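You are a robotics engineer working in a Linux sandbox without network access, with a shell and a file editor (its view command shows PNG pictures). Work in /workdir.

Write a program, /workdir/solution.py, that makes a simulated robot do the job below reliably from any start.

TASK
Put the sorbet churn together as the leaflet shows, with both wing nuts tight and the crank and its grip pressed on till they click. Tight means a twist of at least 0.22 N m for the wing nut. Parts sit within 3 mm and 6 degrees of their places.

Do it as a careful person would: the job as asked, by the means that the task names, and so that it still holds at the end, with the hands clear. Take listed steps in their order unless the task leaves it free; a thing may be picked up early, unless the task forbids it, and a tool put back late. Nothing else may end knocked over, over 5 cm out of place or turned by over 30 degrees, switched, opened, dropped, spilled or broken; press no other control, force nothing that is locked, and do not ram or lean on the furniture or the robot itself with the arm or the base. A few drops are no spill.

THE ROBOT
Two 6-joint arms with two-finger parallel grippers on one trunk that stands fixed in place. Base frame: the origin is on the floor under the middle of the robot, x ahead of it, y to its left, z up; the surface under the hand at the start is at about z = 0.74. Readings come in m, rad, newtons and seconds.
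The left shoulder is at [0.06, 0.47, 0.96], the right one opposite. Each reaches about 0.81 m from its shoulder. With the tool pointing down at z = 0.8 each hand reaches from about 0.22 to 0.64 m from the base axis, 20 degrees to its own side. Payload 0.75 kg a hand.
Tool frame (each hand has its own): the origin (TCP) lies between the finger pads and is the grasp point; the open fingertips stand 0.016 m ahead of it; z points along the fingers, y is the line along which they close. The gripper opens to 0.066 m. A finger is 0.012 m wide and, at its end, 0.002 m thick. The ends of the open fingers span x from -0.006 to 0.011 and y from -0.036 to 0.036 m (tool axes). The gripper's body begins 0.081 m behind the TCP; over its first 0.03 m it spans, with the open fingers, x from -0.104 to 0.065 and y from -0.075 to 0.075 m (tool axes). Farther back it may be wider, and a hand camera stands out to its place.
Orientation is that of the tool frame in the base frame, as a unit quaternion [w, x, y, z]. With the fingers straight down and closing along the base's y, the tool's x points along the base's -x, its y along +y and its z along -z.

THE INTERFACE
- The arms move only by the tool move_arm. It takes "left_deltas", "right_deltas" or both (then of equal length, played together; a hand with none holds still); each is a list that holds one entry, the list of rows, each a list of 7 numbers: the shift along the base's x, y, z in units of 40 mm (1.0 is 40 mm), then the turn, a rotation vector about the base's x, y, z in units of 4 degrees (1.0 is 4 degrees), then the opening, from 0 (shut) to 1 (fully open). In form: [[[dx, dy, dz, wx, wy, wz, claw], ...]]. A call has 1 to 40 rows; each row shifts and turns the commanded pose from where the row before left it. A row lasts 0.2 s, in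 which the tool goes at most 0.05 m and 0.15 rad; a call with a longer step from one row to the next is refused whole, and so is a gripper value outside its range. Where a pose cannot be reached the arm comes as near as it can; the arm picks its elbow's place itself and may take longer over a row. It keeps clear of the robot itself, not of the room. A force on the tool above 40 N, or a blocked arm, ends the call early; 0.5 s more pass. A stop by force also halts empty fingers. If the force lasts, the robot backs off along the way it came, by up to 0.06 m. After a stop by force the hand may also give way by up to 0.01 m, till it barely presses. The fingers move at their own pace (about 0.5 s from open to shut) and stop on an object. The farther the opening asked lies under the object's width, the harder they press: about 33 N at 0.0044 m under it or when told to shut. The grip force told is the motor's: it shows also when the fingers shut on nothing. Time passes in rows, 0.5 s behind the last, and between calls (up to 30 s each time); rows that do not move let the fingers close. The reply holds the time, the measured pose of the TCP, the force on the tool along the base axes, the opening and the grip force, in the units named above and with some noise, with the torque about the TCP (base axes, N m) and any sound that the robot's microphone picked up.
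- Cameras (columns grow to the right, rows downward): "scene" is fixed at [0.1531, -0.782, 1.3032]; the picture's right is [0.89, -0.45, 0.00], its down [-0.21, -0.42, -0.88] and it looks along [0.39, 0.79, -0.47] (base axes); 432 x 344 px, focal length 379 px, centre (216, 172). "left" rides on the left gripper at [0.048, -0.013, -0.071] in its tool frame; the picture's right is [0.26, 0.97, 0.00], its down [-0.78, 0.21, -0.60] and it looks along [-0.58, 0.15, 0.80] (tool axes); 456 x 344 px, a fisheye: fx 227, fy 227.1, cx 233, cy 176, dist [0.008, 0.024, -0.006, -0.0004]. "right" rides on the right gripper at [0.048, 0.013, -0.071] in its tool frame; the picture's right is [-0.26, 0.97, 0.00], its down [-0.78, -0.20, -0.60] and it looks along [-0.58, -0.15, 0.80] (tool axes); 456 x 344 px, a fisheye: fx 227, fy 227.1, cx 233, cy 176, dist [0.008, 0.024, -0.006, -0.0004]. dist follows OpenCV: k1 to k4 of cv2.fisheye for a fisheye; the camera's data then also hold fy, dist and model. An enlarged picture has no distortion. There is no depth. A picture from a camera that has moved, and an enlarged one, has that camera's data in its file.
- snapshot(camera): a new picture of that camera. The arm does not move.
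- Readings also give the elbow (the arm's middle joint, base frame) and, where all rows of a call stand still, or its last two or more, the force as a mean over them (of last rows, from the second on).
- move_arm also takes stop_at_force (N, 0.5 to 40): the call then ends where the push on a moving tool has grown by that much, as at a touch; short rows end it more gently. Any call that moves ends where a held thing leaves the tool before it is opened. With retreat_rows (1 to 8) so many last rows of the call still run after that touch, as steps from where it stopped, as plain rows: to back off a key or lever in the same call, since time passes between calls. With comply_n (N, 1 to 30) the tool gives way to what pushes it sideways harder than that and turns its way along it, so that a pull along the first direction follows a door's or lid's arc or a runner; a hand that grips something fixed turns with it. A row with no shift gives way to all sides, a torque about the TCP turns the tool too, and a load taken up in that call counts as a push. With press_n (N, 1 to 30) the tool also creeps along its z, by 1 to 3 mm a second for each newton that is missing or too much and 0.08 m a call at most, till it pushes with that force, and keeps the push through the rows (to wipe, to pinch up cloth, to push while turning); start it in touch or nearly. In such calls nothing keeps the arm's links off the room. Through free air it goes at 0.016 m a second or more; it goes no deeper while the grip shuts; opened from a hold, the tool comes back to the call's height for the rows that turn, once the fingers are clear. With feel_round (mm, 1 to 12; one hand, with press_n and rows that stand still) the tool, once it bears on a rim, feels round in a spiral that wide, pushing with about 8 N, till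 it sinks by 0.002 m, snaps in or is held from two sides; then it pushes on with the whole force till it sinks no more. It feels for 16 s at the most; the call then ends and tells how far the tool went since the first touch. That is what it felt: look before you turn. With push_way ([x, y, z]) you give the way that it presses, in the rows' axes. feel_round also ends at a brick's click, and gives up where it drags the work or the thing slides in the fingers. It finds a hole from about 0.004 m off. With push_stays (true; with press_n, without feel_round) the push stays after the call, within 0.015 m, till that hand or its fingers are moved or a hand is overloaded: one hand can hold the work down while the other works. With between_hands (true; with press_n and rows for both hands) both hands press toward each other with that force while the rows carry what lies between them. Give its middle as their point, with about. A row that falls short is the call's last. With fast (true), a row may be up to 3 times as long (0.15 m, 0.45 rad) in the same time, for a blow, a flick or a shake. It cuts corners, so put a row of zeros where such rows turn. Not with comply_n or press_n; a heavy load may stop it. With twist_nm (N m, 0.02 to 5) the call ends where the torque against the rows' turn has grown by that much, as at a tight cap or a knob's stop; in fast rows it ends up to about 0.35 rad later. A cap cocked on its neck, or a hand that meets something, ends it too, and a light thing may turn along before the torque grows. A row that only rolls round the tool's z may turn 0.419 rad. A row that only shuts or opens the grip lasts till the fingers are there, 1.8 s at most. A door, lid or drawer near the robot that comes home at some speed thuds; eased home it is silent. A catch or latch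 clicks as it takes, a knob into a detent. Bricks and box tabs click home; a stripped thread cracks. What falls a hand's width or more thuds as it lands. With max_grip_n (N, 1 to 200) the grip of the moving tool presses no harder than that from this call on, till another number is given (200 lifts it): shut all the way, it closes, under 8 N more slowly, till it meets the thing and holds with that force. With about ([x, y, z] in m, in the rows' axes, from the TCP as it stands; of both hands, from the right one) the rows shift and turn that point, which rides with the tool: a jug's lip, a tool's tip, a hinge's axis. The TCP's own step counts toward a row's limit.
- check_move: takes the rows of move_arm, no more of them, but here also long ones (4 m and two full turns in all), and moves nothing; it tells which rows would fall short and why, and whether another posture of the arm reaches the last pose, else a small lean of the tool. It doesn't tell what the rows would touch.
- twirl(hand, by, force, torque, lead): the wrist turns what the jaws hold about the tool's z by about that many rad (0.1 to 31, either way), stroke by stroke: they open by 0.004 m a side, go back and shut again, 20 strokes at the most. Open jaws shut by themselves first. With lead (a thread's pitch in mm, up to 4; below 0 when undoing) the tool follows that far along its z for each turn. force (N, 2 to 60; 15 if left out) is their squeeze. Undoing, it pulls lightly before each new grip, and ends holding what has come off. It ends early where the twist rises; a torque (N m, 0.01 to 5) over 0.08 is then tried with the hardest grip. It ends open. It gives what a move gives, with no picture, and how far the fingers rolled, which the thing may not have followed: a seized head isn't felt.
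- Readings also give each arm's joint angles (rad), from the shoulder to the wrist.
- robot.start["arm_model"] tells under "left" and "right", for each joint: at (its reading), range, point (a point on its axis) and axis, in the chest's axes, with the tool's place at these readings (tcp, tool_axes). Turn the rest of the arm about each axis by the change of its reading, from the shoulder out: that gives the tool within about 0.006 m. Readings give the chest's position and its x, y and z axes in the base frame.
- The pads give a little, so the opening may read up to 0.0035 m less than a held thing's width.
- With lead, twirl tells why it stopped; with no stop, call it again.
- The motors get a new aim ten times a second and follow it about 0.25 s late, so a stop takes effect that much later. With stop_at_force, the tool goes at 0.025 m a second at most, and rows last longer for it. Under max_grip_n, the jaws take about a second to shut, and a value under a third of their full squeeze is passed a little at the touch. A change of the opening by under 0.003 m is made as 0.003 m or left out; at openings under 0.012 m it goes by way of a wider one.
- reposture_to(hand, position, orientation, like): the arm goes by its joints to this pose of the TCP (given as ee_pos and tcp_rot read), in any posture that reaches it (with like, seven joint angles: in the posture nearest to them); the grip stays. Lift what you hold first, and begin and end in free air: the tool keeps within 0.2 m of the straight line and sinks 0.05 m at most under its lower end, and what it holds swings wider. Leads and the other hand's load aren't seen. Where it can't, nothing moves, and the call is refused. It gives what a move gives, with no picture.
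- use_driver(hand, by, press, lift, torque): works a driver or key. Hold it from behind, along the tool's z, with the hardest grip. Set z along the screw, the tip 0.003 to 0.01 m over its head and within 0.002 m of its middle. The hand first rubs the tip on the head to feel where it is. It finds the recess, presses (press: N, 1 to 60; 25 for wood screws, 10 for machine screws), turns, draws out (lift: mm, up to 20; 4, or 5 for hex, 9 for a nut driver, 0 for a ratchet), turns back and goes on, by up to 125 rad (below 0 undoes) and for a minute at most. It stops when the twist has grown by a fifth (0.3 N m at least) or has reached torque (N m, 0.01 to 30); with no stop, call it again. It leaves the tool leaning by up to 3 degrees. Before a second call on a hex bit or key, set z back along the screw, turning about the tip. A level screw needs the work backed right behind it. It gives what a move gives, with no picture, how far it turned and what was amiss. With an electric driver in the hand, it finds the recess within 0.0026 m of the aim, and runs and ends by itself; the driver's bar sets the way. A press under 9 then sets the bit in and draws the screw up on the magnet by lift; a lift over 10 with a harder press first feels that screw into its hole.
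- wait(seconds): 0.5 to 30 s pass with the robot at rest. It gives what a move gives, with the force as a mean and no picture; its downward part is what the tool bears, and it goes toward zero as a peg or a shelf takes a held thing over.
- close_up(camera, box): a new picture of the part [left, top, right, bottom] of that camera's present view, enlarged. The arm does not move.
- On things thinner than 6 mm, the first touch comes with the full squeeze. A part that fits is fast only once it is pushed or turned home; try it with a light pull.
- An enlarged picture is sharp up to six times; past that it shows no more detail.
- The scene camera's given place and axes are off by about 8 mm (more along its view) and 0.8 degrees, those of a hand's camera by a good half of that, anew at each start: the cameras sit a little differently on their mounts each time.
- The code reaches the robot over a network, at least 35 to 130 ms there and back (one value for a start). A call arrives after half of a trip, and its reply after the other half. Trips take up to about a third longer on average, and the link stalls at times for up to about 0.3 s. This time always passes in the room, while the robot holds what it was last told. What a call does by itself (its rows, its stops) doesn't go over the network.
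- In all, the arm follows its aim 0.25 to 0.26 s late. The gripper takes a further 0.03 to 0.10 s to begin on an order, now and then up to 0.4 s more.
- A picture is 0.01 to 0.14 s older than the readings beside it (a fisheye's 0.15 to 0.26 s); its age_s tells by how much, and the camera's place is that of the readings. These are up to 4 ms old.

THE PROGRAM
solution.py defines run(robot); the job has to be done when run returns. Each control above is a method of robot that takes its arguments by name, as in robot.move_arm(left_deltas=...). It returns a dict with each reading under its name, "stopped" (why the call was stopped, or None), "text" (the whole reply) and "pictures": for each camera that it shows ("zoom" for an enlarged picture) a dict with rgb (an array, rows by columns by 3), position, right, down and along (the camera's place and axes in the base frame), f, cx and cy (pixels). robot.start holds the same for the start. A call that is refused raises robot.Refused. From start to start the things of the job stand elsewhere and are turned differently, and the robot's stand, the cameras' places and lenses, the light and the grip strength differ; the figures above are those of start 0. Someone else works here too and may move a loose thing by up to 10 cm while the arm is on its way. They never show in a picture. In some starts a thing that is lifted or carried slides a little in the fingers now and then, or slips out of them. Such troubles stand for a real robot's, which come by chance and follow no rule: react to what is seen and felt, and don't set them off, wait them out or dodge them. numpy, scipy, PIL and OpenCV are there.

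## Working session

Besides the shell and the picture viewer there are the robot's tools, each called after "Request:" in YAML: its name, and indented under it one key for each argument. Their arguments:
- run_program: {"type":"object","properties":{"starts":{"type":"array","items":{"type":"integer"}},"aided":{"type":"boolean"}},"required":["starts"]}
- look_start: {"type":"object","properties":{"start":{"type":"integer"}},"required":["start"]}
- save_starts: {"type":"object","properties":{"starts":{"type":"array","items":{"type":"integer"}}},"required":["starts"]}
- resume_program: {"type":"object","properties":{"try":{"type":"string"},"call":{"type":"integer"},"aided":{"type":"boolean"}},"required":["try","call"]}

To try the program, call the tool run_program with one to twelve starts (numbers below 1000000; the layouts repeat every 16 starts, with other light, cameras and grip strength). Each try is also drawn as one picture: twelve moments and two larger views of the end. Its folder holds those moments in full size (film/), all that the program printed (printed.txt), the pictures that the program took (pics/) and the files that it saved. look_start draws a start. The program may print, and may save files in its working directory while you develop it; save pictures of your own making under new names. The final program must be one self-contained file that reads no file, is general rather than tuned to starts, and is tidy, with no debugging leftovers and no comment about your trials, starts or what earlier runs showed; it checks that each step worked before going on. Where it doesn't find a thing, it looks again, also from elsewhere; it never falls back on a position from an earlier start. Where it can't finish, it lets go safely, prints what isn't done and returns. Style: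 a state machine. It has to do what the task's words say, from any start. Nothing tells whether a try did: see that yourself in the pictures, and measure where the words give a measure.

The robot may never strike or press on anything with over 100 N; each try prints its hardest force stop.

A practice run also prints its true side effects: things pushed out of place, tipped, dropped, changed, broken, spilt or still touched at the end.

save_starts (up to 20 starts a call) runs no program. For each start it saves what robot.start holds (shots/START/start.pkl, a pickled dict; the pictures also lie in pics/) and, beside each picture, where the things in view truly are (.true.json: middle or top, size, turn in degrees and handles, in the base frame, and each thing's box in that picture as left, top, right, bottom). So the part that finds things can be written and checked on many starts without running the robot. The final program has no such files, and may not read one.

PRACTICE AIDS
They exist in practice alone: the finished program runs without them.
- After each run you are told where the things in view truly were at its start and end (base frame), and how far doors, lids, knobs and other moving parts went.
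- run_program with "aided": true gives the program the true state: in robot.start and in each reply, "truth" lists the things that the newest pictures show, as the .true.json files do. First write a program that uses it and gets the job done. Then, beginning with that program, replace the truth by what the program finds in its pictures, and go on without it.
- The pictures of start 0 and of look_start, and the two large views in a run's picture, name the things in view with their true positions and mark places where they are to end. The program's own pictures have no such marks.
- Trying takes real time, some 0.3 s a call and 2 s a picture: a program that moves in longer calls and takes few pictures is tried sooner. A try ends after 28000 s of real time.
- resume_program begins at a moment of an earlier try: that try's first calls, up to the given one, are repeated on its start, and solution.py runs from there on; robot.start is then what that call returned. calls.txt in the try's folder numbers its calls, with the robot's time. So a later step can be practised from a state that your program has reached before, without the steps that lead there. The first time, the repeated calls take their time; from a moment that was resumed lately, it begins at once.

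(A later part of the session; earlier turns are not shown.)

```bash
cd /workdir && ls && wc -l src/*.py && cat build.py && cat dev/cfg.py && cat dev/simall.sh && ls runs | tail -20
```

```text
build.py
dev
mont.py
pics
resume.txt
runs
shots
solution.py
src
start0
v
   147 src/a_geometry.py
   279 src/b_shapes.py
   310 src/c_vision.py
   191 src/d_arm.py
   211 src/e_plan.py
   242 src/f_bench.py
   244 src/g_hands.py
   372 src/h_churn.py
   166 src/i_job.py
  2162 total
import glob,sys
s=''.join(open(f).read() for f in sorted(glob.glob('/workdir/src/*.py')))
open('/workdir/dev/prog.py','w').write(s)
if len(sys.argv)>1:
    open('/workdir/solution.py','w').write(s+('' if sys.argv[1]=='final' else '\n\n'+open('/workdir/dev/'+sys.argv[1]+'.py').read()))
print(s.count('\n'),'lines')
def stop(job): return sum(job.mishaps.values())>7
def after(job,robot):
    b=job.churn
    if any(a.load for a in b.arms.values()) or not _os.getcwd().endswith('start2'): return
    a=b.use('right');nut=[n for n in b.named('nut') if n.fitted][0]
    a.claw=WING_ROOM/OPEN;t=b.nut_grasp(a,nut,1);b.travel(a,inverse('right',raised(t,.04)));a.reach(raised(t,.015));b.sight_nut(a,nut)
    a.settle(b.nut_grasp(a,nut,1));a.grip(0)
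    for k in range(24):
        a.roll(.06 if k<12 else .1)
        if k%2: a.look();L([t for t in truths('nut')],truths('tub'))
    a.grip(WING_ROOM);b.sight_nut(a,nut);L(truths('nut'))
cd /workdir; o=${1:-0}
(python3 dev/sim.py $(seq $o $((o+7))) > v/s1.txt 2>&1 &  python3 dev/sim.py $(seq $((o+8)) $((o+15))) > v/s2.txt 2>&1; wait); cat v/s1.txt v/s2.txt | cut -c1-330
023_start2
024_start2
025_start2
026_start2
027_start2
028_start2
029_start2
030_start2
031_start2
032_start2
033_start2
034_start2
035_start2
036_start2
037_start2
038_start2
039_start1
039_start2
039_start4
039_start6
```

```bash
cd /workdir && cat src/a_geometry.py src/b_shapes.py
```

```text
"""Puts the sorbet churn together.

The hand cameras first calibrate the arms on the tub and find the parts. The tub is drawn to where the right hand
can stand upright over both studs. Then each part is picked up, measured in the fingers, lined up by sight, set in
its place and checked. `Job` at the end of the file is the state machine; lengths are metres unless marked mm.
"""
import collections
import itertools

import cv2
import numpy as np
from scipy.linalg import block_diag
from scipy.optimize import least_squares
from scipy.spatial import ConvexHull
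from scipy.spatial.transform import Rotation

cv2.setNumThreads(1)
MM, DEG = 1e-3, np.pi / 180
TABLE = .74
UP = np.array([0., 0., 1.])
HANDS = ('right', 'left')


class Trouble(Exception):
    """A step that did not work as it should."""


# ---------------------------------------------------------------------------------------------------- geometry

def norm(v):
    return np.linalg.norm(v, axis=-1)


def unit(v):
    return v / (norm(v)[..., None] + 1e-12)


def wrap(angle, period=2 * np.pi):
    return (angle + period / 2) % period - period / 2


def both(size):
    return -size, size


def frame(R=np.eye(3), p=(0, 0, 0)):
    R, p = np.asarray(R, float), np.asarray(p, float)
    M = np.zeros(np.broadcast_shapes(R.shape[:-2], p.shape[:-1]) + (4, 4))
    M[..., :3, :3], M[..., :3, 3], M[..., 3, 3] = R, p, 1
    return M


def shift(x=0., y=0., z=0.):
    return frame(p=np.stack(np.broadcast_arrays(x, y, z), -1))


def turn(axis, angle):
    """Frames turned about the x, y or z axis."""
    i, j = {'x': (1, 2), 'y': (2, 0), 'z': (0, 1)}[axis]
    M = np.tile(np.eye(4), np.shape(angle) + (1, 1))
    M[..., i, i] = M[..., j, j] = np.cos(angle)
    M[..., j, i], M[..., i, j] = np.sin(angle), -np.sin(angle)
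    return M


def inv(M):
    R = np.swapaxes(M[..., :3, :3], -1, -2)
    return frame(R, -(R @ M[..., :3, 3:])[..., 0])


def move(M, points):
    """The points carried by each of the frames."""
    points = np.asarray(points, float)
    offset = M[..., :3, 3] if points.ndim == 1 else M[..., None, :3, 3]
    return points @ np.swapaxes(M[..., :3, :3], -1, -2) + offset


def nudged(M, step):
    """M shifted by step[:3] and turned about its own origin by step[3:], both in the outer frame's axes."""
    return frame(Rotation.from_rotvec(step[3:]).as_matrix() @ M[:3, :3], M[:3, 3] + step[:3])


def offset(A, B):
    """The step that nudges A into B."""
    R, way = B[..., :3, :3] @ np.swapaxes(A[..., :3, :3], -1, -2), B[..., :3, 3] - A[..., :3, 3]
    return np.concatenate([way, Rotation.from_matrix(R.reshape(-1, 3, 3)).as_rotvec().reshape(way.shape)], -1)


def raised(M, height):
    return shift(z=height) @ M


def backed(tool, length):
    return tool @ shift(z=-length)


def flat(M):
    """The pose that stands upright on the table under M."""
    return shift(*M[:2, 3], TABLE) @ turn('z', heading(M[:, 0]))


def heading(v):
    return np.arctan2(v[..., 1], v[..., 0])


def slant(v):
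    """The angle between a direction and straight up."""
    return np.arccos(np.clip(unit(v)[..., 2], -1, 1))


# -------------------------------------------------------------------------------------------------- kinematics

SHOULDER = {'left': np.array([.06, .47, .96]), 'right': np.array([.06, -.47, .96])}
SIDE = {'left': -1, 'right': 1}
ELBOW, FOREARM, WRIST = (.05955, .3), .3, .1998
Q_LOW = np.array([-2.9, -1.7, .55, -2.4, .2, -2.95])
Q_HIGH = np.array([2.9, 1.15, 2.95, 2.4, 2.05, 2.95])
DOWN = turn('y', np.pi)


def links(hand, q):
    """The frames of the upper arm, the forearm and the tool for joint angles q."""
    q, s = np.moveaxis(q, -1, 0), SIDE[hand]
    upper = frame(p=SHOULDER[hand]) @ turn('z', s * q[0]) @ turn('y', q[1])
    fore = upper @ shift(ELBOW[0], 0, ELBOW[1]) @ turn('y', q[2])
    wrist = fore @ shift(z=FOREARM) @ turn('z', s * q[3]) @ turn('y', q[4])
    return upper, fore, wrist @ turn('z', s * q[5]) @ shift(z=WRIST)


def forward(hand, q):
    return links(hand, q)[2]


def inverse(hand, M):
    """Joint angles for tool poses; a pose out of reach gives a stretched elbow, which `within` rejects."""
    w = M[..., :3, 3] - WRIST * M[..., :3, 2] - SHOULDER[hand]
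    upper, bend = np.hypot(*ELBOW), np.arctan2(*ELBOW)
    e = np.arccos(np.clip((norm(w) ** 2 - upper ** 2 - FOREARM ** 2) / (2 * upper * FOREARM), -1, 1))
    lift = slant(w) - np.arctan2(FOREARM * np.sin(e), upper + FOREARM * np.cos(e))
    W = turn('y', -lift - e) @ turn('z', -heading(w)) @ M
    s = SIDE[hand]
    return np.stack([s * heading(w), lift - bend, e + bend, s * heading(W[..., 2]), slant(W[..., :3, 2]),
                     s * np.arctan2(W[..., 2, 1], -W[..., 2, 0])], -1)


def within(q, spare=0.):
    return np.all((q > Q_LOW + spare) & (q < Q_HIGH - spare), -1)


# ------------------------------------------------------------------------------------------------------ shapes

COLOURS = ('blue', 'green', 'red', 'yellow', 'wood', 'pale', 'metal', 'dark')
SHARP = np.zeros((2, 3))


class Convex:
    """A convex piece: half-spaces, cut by a round wall about the z of its frame if it has a radius."""

    def __init__(self, planes, radius=None, pose=np.eye(4)):
        self.planes, self.radius, self.pose = np.array(planes, float), radius, pose
        self.lines, self.circles = [], []

    def moved(self, M):
        piece = Convex(self.planes, self.radius, M @ self.pose)
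        piece.lines, piece.circles = self.lines, self.circles
        return piece

    def span(self, eye, points, grow, widen):
        """Where the rays from eye to the points enter and leave the piece, as fractions of their length."""
        R, p = self.pose[:3, :3], self.pose[:3, 3]
        o, d = (eye - p) @ R, (points - eye) @ R
        rate = d @ self.planes[:, :3].T
        rate[rate == 0] = 1e-12
        t = (grow - self.planes[:, 3] - o @ self.planes[:, :3].T) / rate
        a, b = np.where(rate < 0, t, -9.).max(1), np.where(rate > 0, t, 9.).min(1)
        if self.radius:
            o, d = o[..., :2], d[:, :2] + 1e-9
            A, B = (d * d).sum(1), (d * o).sum(1)
            disc = B * B - A * ((o * o).sum(-1) - (self.radius + widen) ** 2)
            root = np.sqrt(np.maximum(disc, 0))
            a, b = np.maximum(a, (-B - root) / A), np.where(disc > 0, np.minimum(b, (root - B) / A), -9.)
        return a, b


def hull(corners, pose=np.eye(4)):
    """The convex piece with these corners (mm). A blunt edge carries its faces' normals: it shows only in outline."""
    corners = np.array(corners, float) * MM
    faces = ConvexHull(corners)
    piece = Convex(np.unique(faces.equations.round(7), axis=0), None, pose)
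    for i, triangle in enumerate(faces.simplices):
        for k, j in enumerate(faces.neighbors[i]):
            normals = faces.equations[[i, j], :3]
            if i < j and normals[0] @ normals[1] < .999:
                piece.lines.append((*corners[np.delete(triangle, k)], normals * (normals[0] @ normals[1] > .64)))
    return piece


def box(xs, ys, zs, pose=np.eye(4)):
    return hull(list(itertools.product(xs, ys, zs)), pose)


def rod(radius, bottom, top, x=0., rims=(True, True)):
    """An upright cylinder (mm); rims tells which of its two rims show as edges."""
    piece = Convex([(0, 0, -1, bottom * MM), (0, 0, 1, -top * MM)], radius * MM, shift(x * MM))
    piece.circles = [z * MM for z, shows in zip((bottom, top), rims) if shows]
    return piece


def bore(radius, bottom, top, x=0.):
    """A hole of which only the upper rim shows."""
    return rod(radius, bottom, top, x, (False, True))


def ring(radius, z, angles):
    return [(radius * np.cos(a * DEG), radius * np.sin(a * DEG), z) for a in angles]


class Shape:
    """Solids, each (colour, body, holes...), with points along their edges."""

    def __init__(self, solids, step=MM):
        self.solids, self.walls, runs, faces = solids, [], [], []

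        def spread(length):
            n = max(2, int(length / step))
            return (np.arange(n) + .5) / n

        for colour, body, *holes in solids:
            for piece in (body, *holes):
                own = [(a + np.outer(.04 + .92 * spread(norm(b - a)), b - a), unit(b - a), normals)
                       for a, b, normals in piece.lines]
                for z in piece.circles:
                    a = 2 * np.pi * spread(2 * np.pi * piece.radius)
                    own.append((np.c_[piece.radius * np.cos(a), piece.radius * np.sin(a), z + 0 * a],
                                np.c_[-np.sin(a), np.cos(a), 0 * a], SHARP))
                for p, d, normals in own:
                    faces += [normals @ piece.pose[:3, :3].T] * len(p)
                    runs.append((move(piece.pose, p), np.broadcast_to(d, p.shape) @ piece.pose[:3, :3].T,
                                 np.full(len(p), COLOURS.index(colour)), np.full(len(p), len(runs))))
            if body.radius:
                bottom, top = body.planes[0, 3], -body.planes[1, 3]
                self.walls.append((body, bottom + (top - bottom) * spread(top - bottom), COLOURS.index(colour)))
        self.fixed = [np.concatenate(column) for column in zip(*runs)]
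        self.points, self.faces = self.fixed[0], np.array(faces)
        self.middle = (self.points.min(0) + self.points.max(0)) / 2
        self.radius = norm(self.points - self.middle).max() + 2 * MM

    def edges(self, eye):
        """Edge points, directions, colours and edge numbers as seen from eye, with the outlines of round walls."""
        shown = (self.faces * (eye - self.points)[:, None]).sum(-1).prod(-1) <= 0
        runs = [[column[shown] for column in self.fixed]]
        for body, z, colour in self.walls:
            o = move(inv(body.pose), eye)
            half = np.arccos(min(1., body.radius / (norm(o[:2]) + 1e-9)))
            for a in heading(o) + np.array(both(half)) if half > .2 else ():
                points = move(body.pose @ turn('z', a), np.c_[body.radius + 0 * z, 0 * z, z])
                runs.append((points, np.tile(body.pose[:3, 2], (len(z), 1)), np.full(len(z), colour),
                             np.full(len(z), self.fixed[3][-1] + len(runs))))
        return [np.concatenate(column) for column in zip(*runs)]

    def strike(self, eye, points, grow=-.15 * MM):
        """How far along each ray from eye to a point the shape begins (1: it does not), and its colour there."""
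        first, colours = np.ones(len(points)), np.full(len(points), -1)
        eye = np.broadcast_to(eye, points.shape)
        d = points - eye
        t = np.clip((d * (self.middle - eye)).sum(1) / (d * d).sum(1), 0, 1)
        near = np.flatnonzero(norm(eye + t[:, None] * d - self.middle) < self.radius + max(grow, 0))
        eye, points = eye[near], points[near]
        for colour, body, *holes in self.solids if len(near) else ():
            a, b = body.span(eye, points, grow, grow)
            a = np.maximum(a, 0)
            for hole in holes:
                into, out = hole.span(eye, points, abs(grow) + 1e-6, 1e-6 - grow)
                a = np.where((into <= a) & (out > a), out, a)
            hit = (a < b) & (a < first[near])
            first[near[hit]], colours[near[hit]] = a[hit], COLOURS.index(colour)
        return first, colours

    def hides(self, pose, eye, points, grow=-.15 * MM):
        """Which of the points the shape hides from the eye when it stands at pose."""
        back = inv(pose)
        return self.strike(move(back, eye), move(back, points), grow)[0] < 1

    def from_above(self, pose, step):
        """The points where upright rays on a grid meet the shape, and its colours there."""
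        points = move(pose, self.points)
        low, high = points.min(0) - MM, points.max(0) + MM
        x, y = np.meshgrid(*[np.arange(low[k] + .6 * step, high[k], step) for k in range(2)])
        top, bottom = (np.c_[x.ravel(), y.ravel(), np.full(x.size, z)] for z in (high[2], low[2]))
        t, colours = self.strike(move(inv(pose), top), move(inv(pose), bottom), 0)
        return (top + t[:, None] * (bottom - top))[t < 1], colours[t < 1]


def tub_shape():
    inside = rod(85.5, 18, 140, rims=(False, False))
    return Shape([('wood', rod(96.3, 0, 140), bore(85.5, 18, 140)),
                  ('wood', rod(97.4, 18.5, 36), inside), ('wood', rod(97.4, 105, 122), inside)]
                 + [('green', box((k * 97.6, k * 125.1), both(12.8), (100, 170))) for k in both(1)]
                 + [('metal', bore(3.7, 170, 198, k * STUD / MM)) for k in both(1)]
                 + [('wood', box((54.5, 85.5), both(2.9), (18, 120), turn('z', k * np.pi / 2))) for k in range(4)], 2 * MM)


def pack_shape():
    facets = np.linspace(-36.1, 36.1, 9)
    body = hull([p for z in (0, 114.5) for p in ring(81.9, z, facets) + ring(55.3, z, both(36.1))], shift(-CAP))
    body.lines = [(a, b, normals) for a, b, normals in body.lines if min(a[0], b[0]) > .05 or a[1] * b[1] > 0]
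    hollow = rod(55.3, 0, 114.5, -CAP / MM, (False, False))
    for z in (0, 114.5):
        arc = np.array(ring(55.3, z, facets)) * MM
        body.lines += [(a, b, SHARP) for a, b in zip(arc, arc[1:])]
    return Shape([('blue', body, hollow), ('pale', rod(10.1, 114.5, 148.2))])


def nut_shape():
    wing = ((6.8, 3.8), (20.5, 9), (20.5, 22), (6.8, 17.3))
    return Shape([('metal', rod(10, 0, 16.2), bore(4.2, 0, 16.2))]
                 + [('metal', hull([(k * x, y, z) for y in both(2.7) for x, z in wing])) for k in both(1)])


def grip_shape():
    levels = [ring(r, z, np.arange(22.5, 360, 45)) for r, z in ((12.2, 0), (12.2, 28), (14.5, 41), (13.4, 50), (6.8, 55))]
    stem, head = hull(sum(levels[:2], [])), hull(sum(levels[1:], []))
    for piece in (stem, head):
        piece.lines = [line for line in piece.lines if not np.allclose((line[0][2], line[1][2]), 28 * MM)]
    return Shape([('wood', stem, rod(4.2, 0, 28, rims=(True, False))), ('wood', head)])


def dasher_shape():
    return Shape([('metal', rod(4.5, 0, 8)), ('metal', rod(6.85, 8, 181)), ('metal', box(both(4.2), both(4.2), (181, 197.5)))]
                 + [('pale', box((k * 29.5, k * 39.5), both(6), (12.5, 106))) for k in both(1)]
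                 + [('pale', box(both(29.5), both(3.5), (z - 5.7, z + 5.7))) for z in (21, 60, 99)])


STUD, CAP, PIN, NECK = .112, .068, .072, .168
SHAPES = {
    'tub': tub_shape(), 'pack': pack_shape(), 'nut': nut_shape(), 'grip': grip_shape(), 'dasher': dasher_shape(),
    'can': Shape([('metal', rod(45, 0, 128), bore(42.2, 4, 128)), ('metal', bore(9.2, 4, 14), bore(6, 4, 14))]),
    'lid': Shape([('metal', rod(41, 0, 8, rims=(True, False)), rod(7.4, 0, 30, rims=(True, False))),
                  ('metal', rod(47, 8, 12), rod(7.4, 0, 30, rims=(False, False))),
                  ('metal', rod(15, 12, 30), bore(7.4, 0, 30))]),
    'bridge': Shape([('green', box(both(128), both(18), (0, 12)), rod(11, 0, 12),
                      *[rod(4.5, 0, 12, k * STUD / MM) for k in both(1)])]
                    + [('green', box((k * 34.5, k * 77.5), both(2.8), (12, 17.5))) for k in both(1)]),
    'bush': Shape([('yellow', rod(10, 0, 10, rims=(True, False)), rod(7.3, 0, 22, rims=(True, False))),
                   ('yellow', rod(16, 10, 22), bore(7.3, 0, 22))]),
    'crank': Shape([('red', box(both(12.8), both(12.8), (0, 16.5)), box(both(5), both(5), (0, 16.5))),
                    ('red', box((12.8, 81.5), both(7.8), (0, 8.3))), ('metal', rod(3.85, 8.3, 35, PIN / MM))]),
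}


def finger_shape():
    tip, neck, base, root = ([(x, y, z) for x in xs for y in ys] for xs, ys, z in (
        ((-5.2, 6), (1, 3.2), 17), ((-20, 21), (6.5, 22), -38), ((-28, 33), (8, 25), -53), ((-24, 26), (8, 25), -80)))
    return Shape([('dark', hull(tip + neck)), ('dark', hull(neck + base + root))], 7 * MM)


FINGER, OPEN = finger_shape(), .066
BODY = Shape([('dark', box(both(22), both(75), (-105, -78))), ('dark', box((38, 65), both(24), (-90, -64))),
              ('dark', box((-104, 40), both(32), (-235, -84)))], 20 * MM)


def fingers(tool, gap):
    """The two fingers of a tool as (shape, pose)."""
    return [(FINGER, tool @ np.diag([1., k, 1, 1]) @ shift(y=gap / 2)) for k in both(1)]


# ------------------------------------------------------------------------------------------------------- parts

def lying(shape, down):
    """The pose of a shape that rests, over the origin, on the face of its hull that is nearest to facing down."""
    normals = ConvexHull(shape.points).equations[:, :3]
    normal = normals[(normals @ unit(np.array(down, float))).argmax()]
    pose = frame(Rotation.align_vectors([-UP], [normal])[0].as_matrix())
    points = move(pose, shape.points)
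    return shift(*-(points.min(0) + points.max(0))[:2] / 2, -points[:, 2].min()) @ pose


def pinches(point, width, azimuths, leans, reach=6):
    """Grasps as (tool in the part's frame, width) that close level on a point (mm), from above or leaning.

    The point lies `reach` mm ahead of the TCP. At azimuth 0 the fingers close along the part's y.
    """
    return [(frame(p=np.array(point) * MM) @ turn('z', a * DEG) @ turn('y', -lean * DEG) @ DOWN @ shift(z=-reach * MM),
             width * MM) for a in azimuths for lean in leans]


class Kind:
    """What parts of one sort share: shape, turns about z that leave it alike, ways to rest and grasps.

    Rough grasps serve only to move it over the table. A part that swings is left to hang upright in the fingers.
    """

    def __init__(self, name, symmetry, usual, other, grasps, rough=(), swings=False):
        self.name, self.shape, self.swings = name, SHAPES[name], swings
        self.alike = turn('z', np.arange(symmetry) * 2 * np.pi / symmetry)
        self.rests = [lying(self.shape, down) for down in usual + other]
        self.usual = self.rests[:len(usual)]
        self.grasps, self.widths = (np.array(column) for column in zip(*grasps, *rough))
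        self.fitting = np.arange(len(self.grasps)) < len(grasps)

    def yaws(self, rest):
        """The turns on the table under which a resting part looks different."""
        period = 360 / len(self.alike) if abs(rest[2, 2]) > .99 else 360
        return np.arange(0, period, min(15, .3 / self.shape.radius) if period > 15 else 15) * DEG


FOOT, HEAD, LEANS = (0, 0, -1), (0, 0, 1), range(-35, 51, 5)
KINDS = {kind.name: kind for kind in (
    Kind('tub', 2, [FOOT], [], [(turn('z', a * DEG) @ grasp, width) for a in (-55, -40, -25, -11, 11, 25, 40, 55)
                                for grasp, width in pinches((0, 91, 130), 11, (0, 180), range(-30, 51, 10), 8)]),
    Kind('can', 24, [FOOT], [(1, 0, 0), HEAD], pinches((0, 43.6, 116), 3, (0, 180), LEANS)),
    Kind('pack', 1, [FOOT], [(1, 0, 0), (-1, 0, 0)], pinches((0, 0, 138), 20.5, range(0, 360, 15), range(-40, 51, 10), 11)),
    Kind('dasher', 2, [(0, 1, 0)], [], pinches((0, 0, NECK / MM), 13, (90,), range(-130, 131, 5), 13.5), swings=True),
    Kind('lid', 24, [FOOT], [HEAD], pinches((0, 0, 22), 30, (0,), LEANS, 9)),
    Kind('bridge', 2, [FOOT], [HEAD, (0, 1, 0)],
         [g for x in (0, -12) for g in pinches((x, 0, 7), 36, (0,), LEANS, 12)]),
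    Kind('bush', 24, [FOOT], [HEAD, (1, 0, -.5)], pinches((0, 0, 17), 32, (0,), LEANS, 12)),
    Kind('nut', 2, [FOOT], [(.4, 1, -.1), HEAD], pinches((0, 0, 11), 20, (0,), (0,), 10),
         pinches((0, 0, 10), 20, (0, -20, 20), LEANS, 10) + pinches((0, 0, 15), 41, (90,), LEANS, 10)),
    Kind('crank', 1, [FOOT, (0, 1, 0), (0, -1, 0)], [HEAD], pinches((0, 0, 8), 26, (0, 180), LEANS, 11),
         pinches((PIN / MM, 0, 25), 8, (90, 270), range(-135, 136, 5), 10)
         + [(shift(z=8.2 * MM) @ turn('x', a * np.pi / 2) @ turn('z', b) @ grasp, width) for a in both(1) for b in (0, np.pi)
            for grasp, width in pinches((0, 0, 0), 16.5, (0,), LEANS, 9)]),
    Kind('grip', 8, [(1, 0, -.05)], [FOOT], pinches((0, 0, 24), 22.5, (0,), range(-90, 91, 5), 9),
         [(shift(z=27.5 * MM) @ turn('x', np.pi / 2) @ turn('z', a) @ grasp, width) for a in (0, np.pi)
          for grasp, width in pinches((0, 0, 0), 55, (0,), range(-20, 25, 5), 11)]))}
```

```bash
cd /workdir && cat src/d_arm.py
```

```text
# -------------------------------------------------------------------------------------------------------- arms

SAG = 6 * MM


class Stop(Trouble):
    """The robot has ended a move early."""


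class Arm:
    """One arm with its gripper and camera. Its poses are true ones: the calibration is applied to all readings."""

    def __init__(self, robot, hand):
        self.robot, self.hand, self.claw, self.spread, self.at_rest = robot, hand, 1., OPEN, False
        self.note(robot.start)
        self.aim, self.lead, self.slop, self.load = self.read, np.zeros(6), np.ones(6), None
        self.first_picture = robot.start['pictures'][hand]
        self.calibration = Calibration(hand, inv(self.read) @ camera_pose(self.first_picture))
        self.gain = white_balance(self.first_picture)

    def note(self, reply):
        self.read = frame(Rotation.from_quat(np.roll(reply[self.hand + '_tcp_rot'], -1)).as_matrix(),
                          reply[self.hand + '_ee_pos'])
        self.gap, self.force = reply[self.hand + '_finger_gap'], np.array(reply[self.hand + '_wrist_force'])
        return reply

    @property
    def q(self):
        return inverse(self.hand, self.read) + self.calibration.errors[:6]

    @property
    def tool(self):
        return self.calibration.true(self.read)

    def reading(self, q):
        """What the tool's pose reads at true joint angles."""
        return forward(self.hand, q - self.calibration.errors[:6])

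    def backlash(self, q):
        """How far each joint's aim has to lead it before its friction lets it move; slop is learnt in short moves."""
        reach = ELBOW[0] * np.cos(q[1]) + ELBOW[1] * np.sin(q[1]) + FOREARM * np.sin(q[1] + q[2])
        return np.array([.15, 1.8 * max(reach, .1), .37, .14, .19, .13]) * DEG * self.slop

    def play(self, aims, **options):
        """Commands one aim after the other, a row each; returns the last reply."""
        steps = offset(np.concatenate([[self.aim], aims[:-1]]), aims) / ([.04] * 3 + [4 * DEG] * 3)
        rows = np.c_[steps, np.full(len(steps), self.claw)].round(5).tolist()
        self.aim, self.at_rest = aims[-1], False
        for k in range(0, len(rows), 40):
            try:
                reply = self.note(self.robot.move_arm(**{self.hand + '_deltas': [rows[k:k + 40]]}, **options))
            except self.robot.Refused as refusal:
                self.aim = self.read
                raise Trouble(f'a move was refused: {refusal}')
            if reply['stopped']:
                self.aim = self.read
                break
        if self.load and not self.load.fills(self.gap):
            raise Trouble(f'the {self.load.part.name} has slipped out of the fingers')
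        if reply['stopped'] and not options:
            raise Stop(f'the {self.hand} arm stopped: {reply["stopped"]}')
        return reply

    def follow(self, path, speed, **options):
        """Runs smoothly along joint angles that lie close together, at up to `speed` m a second.

        The aim leads each joint by its backlash, and keeps whatever bias it has besides.
        """
        poses = self.reading(path)
        steps = offset(poses[:-1], poses[1:])
        length = np.r_[0, np.cumsum(np.maximum(norm(steps[:, :3]), .3 * norm(steps[:, 3:])) + 1e-9)]
        rows = int(length[-1] / (.2 * speed)) + 1
        pace = np.minimum(1, np.minimum(np.arange(1, rows + 3), np.arange(rows + 2, 0, -1)) / 3) if rows > 2 else np.ones(rows)
        done = np.cumsum(pace) / pace.sum()
        marks = np.transpose([np.interp(np.r_[0, done] * length[-1], length, column) for column in path.T])
        bias, aims = offset(self.reading(path[0] + self.lead), self.aim), []
        for before, q in zip(marks, marks[1:]):
            self.lead = np.clip(self.lead + 4 * (q - before), *both(self.backlash(q)))
            aims.append(nudged(self.reading(q + self.lead), bias))
        return self.play(np.array(aims), **options)

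    def line(self, pose, speed=.08, **options):
        """Shifts the aim by the straight way from where the tool is to pose."""
        start = self.tool
        way = offset(start, pose)
        path = inverse(self.hand, np.array([nudged(start, k * way) for k in np.linspace(0, 1, 12)]))
        if not within(path[-1], -.12):
            raise Trouble(f'the {self.hand} arm does not reach')
        before = self.lead
        reply = self.follow(path, speed, **options)
        wanted, moved, play = path[-1] - path[0], self.q - path[0], self.backlash(self.q)
        if norm(way[:3]) < .012 and self.force[2] < 8 and not options:
            excess = (moved - wanted) * np.sign(wanted) * (abs(self.lead - before) > play)
            self.slop = np.clip(self.slop * np.clip(1 - .25 * excess / play, .75, 1.1), .3, 1.3)
        lead = np.where(abs(moved) < .15 * DEG, self.lead + wanted - moved, np.sign(moved))
        self.lead = np.clip(np.where(abs(path - path[0]).max(0) > .5 * DEG, self.lead, lead), *both(self.backlash(self.q)))
        return reply

    def miss(self, pose, point=(0, 0, 0)):
        """The step from the tool's pose to `pose`, told at a point of the tool."""
        return offset(self.tool @ shift(*point), pose @ shift(*point))

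    def reach(self, pose):
        """Goes straight to a pose, where nothing should be in the way."""
        self.line(pose)
        if self.force[2] > 12 and self.miss(pose)[2] < -4.5 * MM:
            raise Trouble(f'something is in the way of the {self.hand} hand')

    def settle(self, pose, point=(0, 0, 0), close=.5 * MM, tries=5):
        """Corrects till a point of the tool is close to where it lies at pose."""
        for k in range(tries):
            miss = self.miss(pose, point) / (close * (1 + .15 * k))
            if norm(miss[:2]) < 1 and abs(miss[2]) < 2.5 and norm(miss[3:]) < 18:
                break
            self.reach(pose)

    def is_free(self):
        """Notes that nothing touches the arm, which tells where its aim lies."""
        self.aim = frame(self.aim[:3, :3], self.reading(self.q + self.lead)[:3, 3] + UP * SAG)

    def rise(self, height):
        """Goes straight up, as far as the arm can."""
        poses = raised(self.tool, np.linspace(0, height, 12))
        reached = int(np.cumprod(within(inverse(self.hand, poses[1:]), -.1)).sum())
        if reached:
            self.line(poses[reached])

    def relax(self):
        """Brings the aim back to the tool, so that the arm no longer pushes."""
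        self.lead = np.zeros(6)
        self.play(frame(self.aim[:3, :3], np.linspace(self.aim[:3, 3], self.read[:3, 3] + UP * SAG, 6)))

    def press(self, force, **options):
        """Pushes straight down with that force."""
        return self.play(np.array([self.aim] * 5), press_n=force, push_way=[0, 0, -1], **options)

    def ease(self):
        """Lifts the aim after a press, till the arm no longer pushes."""
        for _ in range(8):
            if self.force[2] > 5:
                self.play(np.array([raised(self.aim, (self.force[2] + 3) * .4 * MM)] * 2))
        self.is_free()

    def roll(self, angle, step=.41, **options):
        """Turns the wrist alone, by `step` rad a row at the most."""
        rows = int(abs(angle) / step) + 1
        return self.play(self.aim @ turn('z', np.linspace(0, angle, rows + 1)[1:]), **options)

    def spin(self, angle):
        """Rolls the free hand. If it tips in half a turn, that tells how the aim's axis really lies."""
        axis = self.read[:3, 2]
        self.roll(angle)
        if abs(abs(angle) - np.pi) < .8:
            self.aim = nudged(self.aim, np.r_[0, 0, 0, np.cross(axis, self.read[:3, 2]) / 2])

    def grip(self, gap):
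        self.claw = min(gap / OPEN, 1.)
        self.play(np.array([self.aim]))

    def unload(self):
        """Notes that the held part stays where it is now, and returns it."""
        load, self.load = self.load, None
        load.part.put(self.tool @ load.pose)
        return load.part

    def look(self, points=None):
        """A picture of the whole view, or enlarged round the points."""
        if not self.at_rest:
            self.note(self.robot.wait(seconds=.5))
            self.at_rest = True
        if points is None:
            return self.posed(self.robot.snapshot(camera=self.hand)['pictures'][self.hand])
        view = self.posed(self.first_picture)
        uv = view.project(points)
        uv = uv[view.shows(points)]
        if not len(uv) or np.ptp(uv, axis=0).max() > 210:
            return self.look()
        half = max(38, np.ptp(uv, axis=0).max() * .55 + 8)
        middle = np.clip((uv.min(0) + uv.max(0)) / 2, half, view.size - half)
        corners = [int(v) for v in np.r_[middle - half, middle + half]]
        return self.posed(self.robot.close_up(camera=self.hand, box=corners)['pictures']['zoom'])

    def posed(self, data):
        return self.repose(Picture(data, self.gain), self.read, self.gap)

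    def repose(self, picture, read, gap):
        tool = self.calibration.true(read)
        picture.pose, picture.fingers, picture.taken = tool @ self.calibration.mount, fingers(tool, gap), (read, gap)
        return picture
```

```bash
cd /workdir && cat src/e_plan.py
```

```text
# ---------------------------------------------------------------------------------------------------- planning

HOVER, OPENING, REGRASP = .055, 16 * MM, 2.5


def lattice(xs, ys, zs, step):
    """Points on the faces of a box (mm)."""
    axes = [np.linspace(a, b, int((b - a) / step) + 2) for a, b in (xs, ys, zs)]
    points = np.array(list(itertools.product(*axes)))
    return points[((points == points.min(0)) | (points == points.max(0))).any(1)] * MM


def thinned(points, step):
    return points[np.unique(np.floor(points / step), axis=0, return_index=True)[1]]


def spread_out(points, count, first=0):
    """The numbers of some points that lie far from each other."""
    chosen = [first]
    while len(chosen) < min(count, len(points)):
        chosen.append(int(norm(points[:, None] - points[chosen]).min(1).argmax()))
    return chosen


FINGER_POINTS = np.r_[thinned(FINGER.points, .012), [(x * MM, y * MM, .016) for x in both(5.5) for y in (1, 3)]]
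BODY_POINTS = np.concatenate([lattice(both(22), both(75), (-105, -78), 22), lattice((38, 65), both(24), (-90, -64), 25),
                              lattice((-104, -40), both(28), (-150, -84), 30), lattice(both(40), both(36), (-235, -120), 38)])
FOREARM_POINTS = lattice(both(30), both(30), (60, 280), 60)


def hand_points(gap):
    side = FINGER_POINTS + (0, gap / 2, 0)
    return np.concatenate([side, side * (1, -1, 1), BODY_POINTS])


class Part:
    """A part and where it is: loose on the table, or fitted in the churn."""

    def __init__(self, name, pose=None):
        self.name, self.kind, self.shape = name, KINDS[name], SHAPES[name]
        self.fitted, self.failed = False, []
        self.put(pose)

    def put(self, pose):
        self.pose = pose
        if pose is not None:
            self.skin = np.r_[self.shape.from_above(pose, 3 * MM)[0], move(pose, self.shape.points)]

    @property
    def middle(self):
        return move(self.pose, self.shape.middle)


class Room:
    """The heights of what stands on the table, and balls round the other arm: what a hand has to keep clear of."""
    STEP, LOW, CELLS = 4 * MM, np.array([-.2, -1.]), (320, 500)
    MARGINS = ((1, 2 * MM), (2, 8 * MM), (4, 22 * MM))
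    PLACES = LOW + STEP * (np.moveaxis(np.indices(CELLS), 0, -1) + .5)

    def __init__(self, ground, skins=(), arms=()):
        self.heights, self.arms = ground.copy(), arms
        for skin in skins:
            np.maximum.at(self.heights.reshape(-1), self.cell(skin), skin[:, 2])
        self.grown = np.array([cv2.dilate(self.heights, cv2.getStructuringElement(cv2.MORPH_ELLIPSE, (2 * n + 1,) * 2))
                               + over for n, over in self.MARGINS]).reshape(len(self.MARGINS), -1)

    @classmethod
    def cell(cls, points):
        i, j = (np.clip(((points[..., k] - cls.LOW[k]) / cls.STEP).astype(int), 0, cls.CELLS[k] - 1) for k in range(2))
        return i * cls.CELLS[1] + j

    def over(self, points, margin):
        return points[..., 2] - self.grown[margin, self.cell(points)]

    def clear(self, hand, q, points, margin):
        """Whether the arm, with points that ride on its tool, is clear at each of the joint angles."""
        upper, fore, tool = links(hand, q)
        margin = np.broadcast_to(margin, len(q))[:, None]
        clear = np.ones(len(q), bool)
        for some in (points[::7], points):
            for k in np.array_split(np.flatnonzero(clear), len(q) // 1000 + 1):
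                clear[k] = self.over(move(tool[k], some), margin[k]).min(1) > -2 * MM
        k = np.flatnonzero(clear)
        arm, own = move(fore[k], FOREARM_POINTS), move(tool[k], points[::5])
        clear[k] = self.over(arm, 2).min(1) > 0
        for height in (.1, .17, .24):
            clear[k] &= norm(own - move(upper[k], (0, 0, height))[:, None]).min(1) > .065
        for other in self.arms:
            for centre, radius in self.balls(other) if other.hand != hand else ():
                clear[k] &= norm(np.concatenate([own, arm[:, ::3]], 1) - centre).min(1) > radius + .025
        return clear

    @staticmethod
    def balls(arm):
        _, fore, tool = links(arm.hand, arm.q)
        return [(move(link, np.array(point) * MM), radius * MM) for link, point, radius in (
            (tool, (0, 0, -25), 55), (tool, (0, 0, -95), 85), (tool, (-70, 0, -115), 55), (tool, (0, 0, -190), 65),
            (fore, (0, 0, 220), 55), (fore, (0, 0, 140), 55), (fore, (0, 0, 60), 55), (fore, (0, 0, 0), 65))]

    def cost(self, hand, tools, gap, rise):
        """How awkward each tool pose is to come to from behind and from `rise` over it; infinite if it is not."""
        q, high, behind = (inverse(hand, poses) for poses in (tools, raised(tools, rise), backed(tools, min(rise, HOVER))))
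        k = np.flatnonzero(within(np.array([q, high, behind]), .03).all(0)
                           & (np.maximum(abs(q - high), abs(q - behind)).max(1) < 1.2))
        k = k[self.clear(hand, q[k], hand_points(gap), 0)]
        k = k[self.clear(hand, behind[k], hand_points(gap), 1)]
        cost = np.full(len(q), np.inf)
        q, elbow = q[k], np.minimum(q[k, 2], high[k, 2])
        cost[k] = ((slant(-tools[k, :3, 2]) / .6) ** 2 + 12 * np.maximum(1.05 - elbow, 0) ** 2 + 3 * np.maximum(.6 - q[:, 4], 0)
                   + .1 * q[:, 3] ** 2 + .03 * q[:, 5] ** 2 + 2. * ~self.clear(hand, q, hand_points(gap + 8 * MM), 0))
        return cost

    def route(self, hand, start, goal, points, rng):
        """Joint angles from start to goal that keep clear, by way of raised postures if need be."""
        ends = forward(hand, np.array([start, goal]))

        def leg(a, b):
            return np.linspace(a, b, int(abs(b - a).max() / .025) + 2)

        def free(a, b):
            q = leg(a, b)
            corners = move(forward(hand, q), points[::40])
            away = np.min([norm(corners - move(end, points[::40])).max(1) for end in ends], 0)
            q, away = q[away > .012], away[away > .012]
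            return not len(q) or self.clear(hand, q, points, np.digitize(away, (.035, .08))).all()

        def vias(q):
            lifts = np.outer(np.arange(0, 1, .12), (0, -1, .2, 0, .6, 0))
            ups = inverse(hand, raised(forward(hand, q), np.arange(.04, .25, .04)))
            loose = np.abs(rng.normal(0, .6, (25, 1))) * lifts[5] + rng.normal(0, .2, (25, 6))
            tried = np.clip(np.r_[q + lifts, ups[within(ups)], q + loose], np.minimum(Q_LOW, q), np.maximum(Q_HIGH, q))
            return [via for via in tried if free(q, via)]

        if free(start, goal):
            return leg(start, goal)
        ways = sorted(((start, a, b, goal) for a, b in itertools.product(vias(start), vias(goal))),
                      key=lambda way: norm(np.diff(way, axis=0) * (1, 1, .8, .4, .5, .2)).sum())
        for way in ways[:400]:
            if free(way[1], way[2]):
                return np.concatenate([leg(a, b) for a, b in zip(way, way[1:])])
        raise Trouble(f'the {hand} arm has no clear way')

    def vantages(self, arm, target, distance, direction, cone, rng, count=4000):
        """Joint angles from which the camera sees the target over its fingers, and how far each strays from the wish."""
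        towards = unit(direction + cone * rng.normal(0, .6, (count, 3)))
        length = distance * np.exp(rng.normal(0, .15, count))
        sight = turn('x', .07 * SIDE[arm.hand]) @ turn('y', -.3)
        tools = (frame(p=target + towards * length[:, None]) @ turn('z', heading(towards)) @ turn('y', slant(towards)) @ DOWN
                 @ turn('z', rng.uniform(-np.pi, np.pi, count)) @ inv(sight) @ shift(*-arm.calibration.mount[:3, 3]))
        q = inverse(arm.hand, tools)
        ray = target + towards[:, None] * np.arange(.03, distance * .7, .008)[:, None]
        k = np.flatnonzero(within(q, .1) & (abs(q[:, 3]) < 1.5))
        k = k[self.clear(arm.hand, q[k], hand_points(OPEN), 2)]
        if len(k) < 10 and cone < 1:
            return self.vantages(arm, target, 1.1 * distance, direction, 1.5 * cone, rng)
        if not len(k):
            raise Trouble(f'the {arm.hand} camera has no place to look from')
        blocked = (ray[k, :, 2] < self.heights.flat[self.cell(ray[k])]).any(1)
        return q[k], (norm(towards[k] - unit(direction)) / cone) ** 2 + (np.log(length[k] / distance) / .25) ** 2 + 6 * blocked


Move = collections.namedtuple('Move', 'cost part hand grasp width pose is_goal')


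def grasp_costs(room, kind, poses, rise, wanted=True):
    """For each pose of a part, each hand and each grasp: the least cost over the part's like turns, and that turn."""
    costs = np.full((len(poses), len(HANDS), len(kind.grasps), len(kind.alike)), np.inf)
    wanted = np.broadcast_to(wanted, costs.shape[1:3])
    for (h, hand), width in itertools.product(enumerate(HANDS), np.unique(kind.widths)):
        g = np.flatnonzero(wanted[h] & (kind.widths == width))
        for k in np.array_split(np.arange(len(poses)), len(poses) * len(g) * len(kind.alike) // 20000 + 1):
            tools = poses[k, None, None] @ kind.alike @ kind.grasps[g, None]
            level = (abs(tools[..., 2, 1]) < .25) & (tools[..., 2, 2] < -.3)
            cost = np.full(level.shape, np.inf)
            cost[level] = room.cost(hand, tools[level], width + OPENING, rise)
            costs[k[:, None], h, g] = cost
    return costs.min(-1), costs.argmin(-1)


def cheapest_move(part, lift, goals, rise, stops, rooms, must_stop):
    """The first of the moves that bring a part to one of its goals, by way of stops on the table if need be.

    The rooms are those round the part, the stops and the goals.
    """
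    kind, (room, stop_room, goal_room) = part.kind, rooms
    take, take_turn = (a[0] for a in grasp_costs(room, kind, part.pose[None], lift))
    for hand, tool in part.failed:
        near = norm(offset(tool, part.pose @ kind.alike[take_turn] @ kind.grasps) * (30, 30, 30, 2, 2, 2)) < 1
        take[HANDS.index(hand)] += 2 * near[HANDS.index(hand)]
    ends, turns = grasp_costs(goal_room, kind, goals, rise, kind.fitting)
    if kind.swings:
        ends[:] = ends.min(-1, keepdims=True)
    direct, poses, first = ends.min(0), goals, ends + (np.inf if must_stop else 0)
    if (take + first).min() > 1.5 * REGRASP and np.isfinite(take).any() and not kind.swings:
        places, waste = stops()
        for wanted in (np.isfinite(take) | np.isfinite(direct), True):
            via, via_turns = grasp_costs(stop_room, kind, places, HOVER, wanted)
            onward = direct
            for _ in range(3):
                stopping = via + (REGRASP + waste + (via + onward).min((1, 2)))[:, None, None]
                onward = np.minimum(direct, stopping.min(0, initial=np.inf))
            if (take + stopping).min(initial=np.inf) < 4 * REGRASP:
                break
        poses, first, turns = np.r_[goals, places], np.r_[first, stopping], np.r_[turns, via_turns]
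    total = take + first
    p, h, g = np.unravel_index(total.argmin(), total.shape)
    start_turn = kind.alike[take_turn[h, g]]
    return Move(total.min(), part, HANDS[h], start_turn @ kind.grasps[g], kind.widths[g],
                poses[p] @ kind.alike[turns[p, h, g]] @ inv(start_turn), p < len(goals))
```

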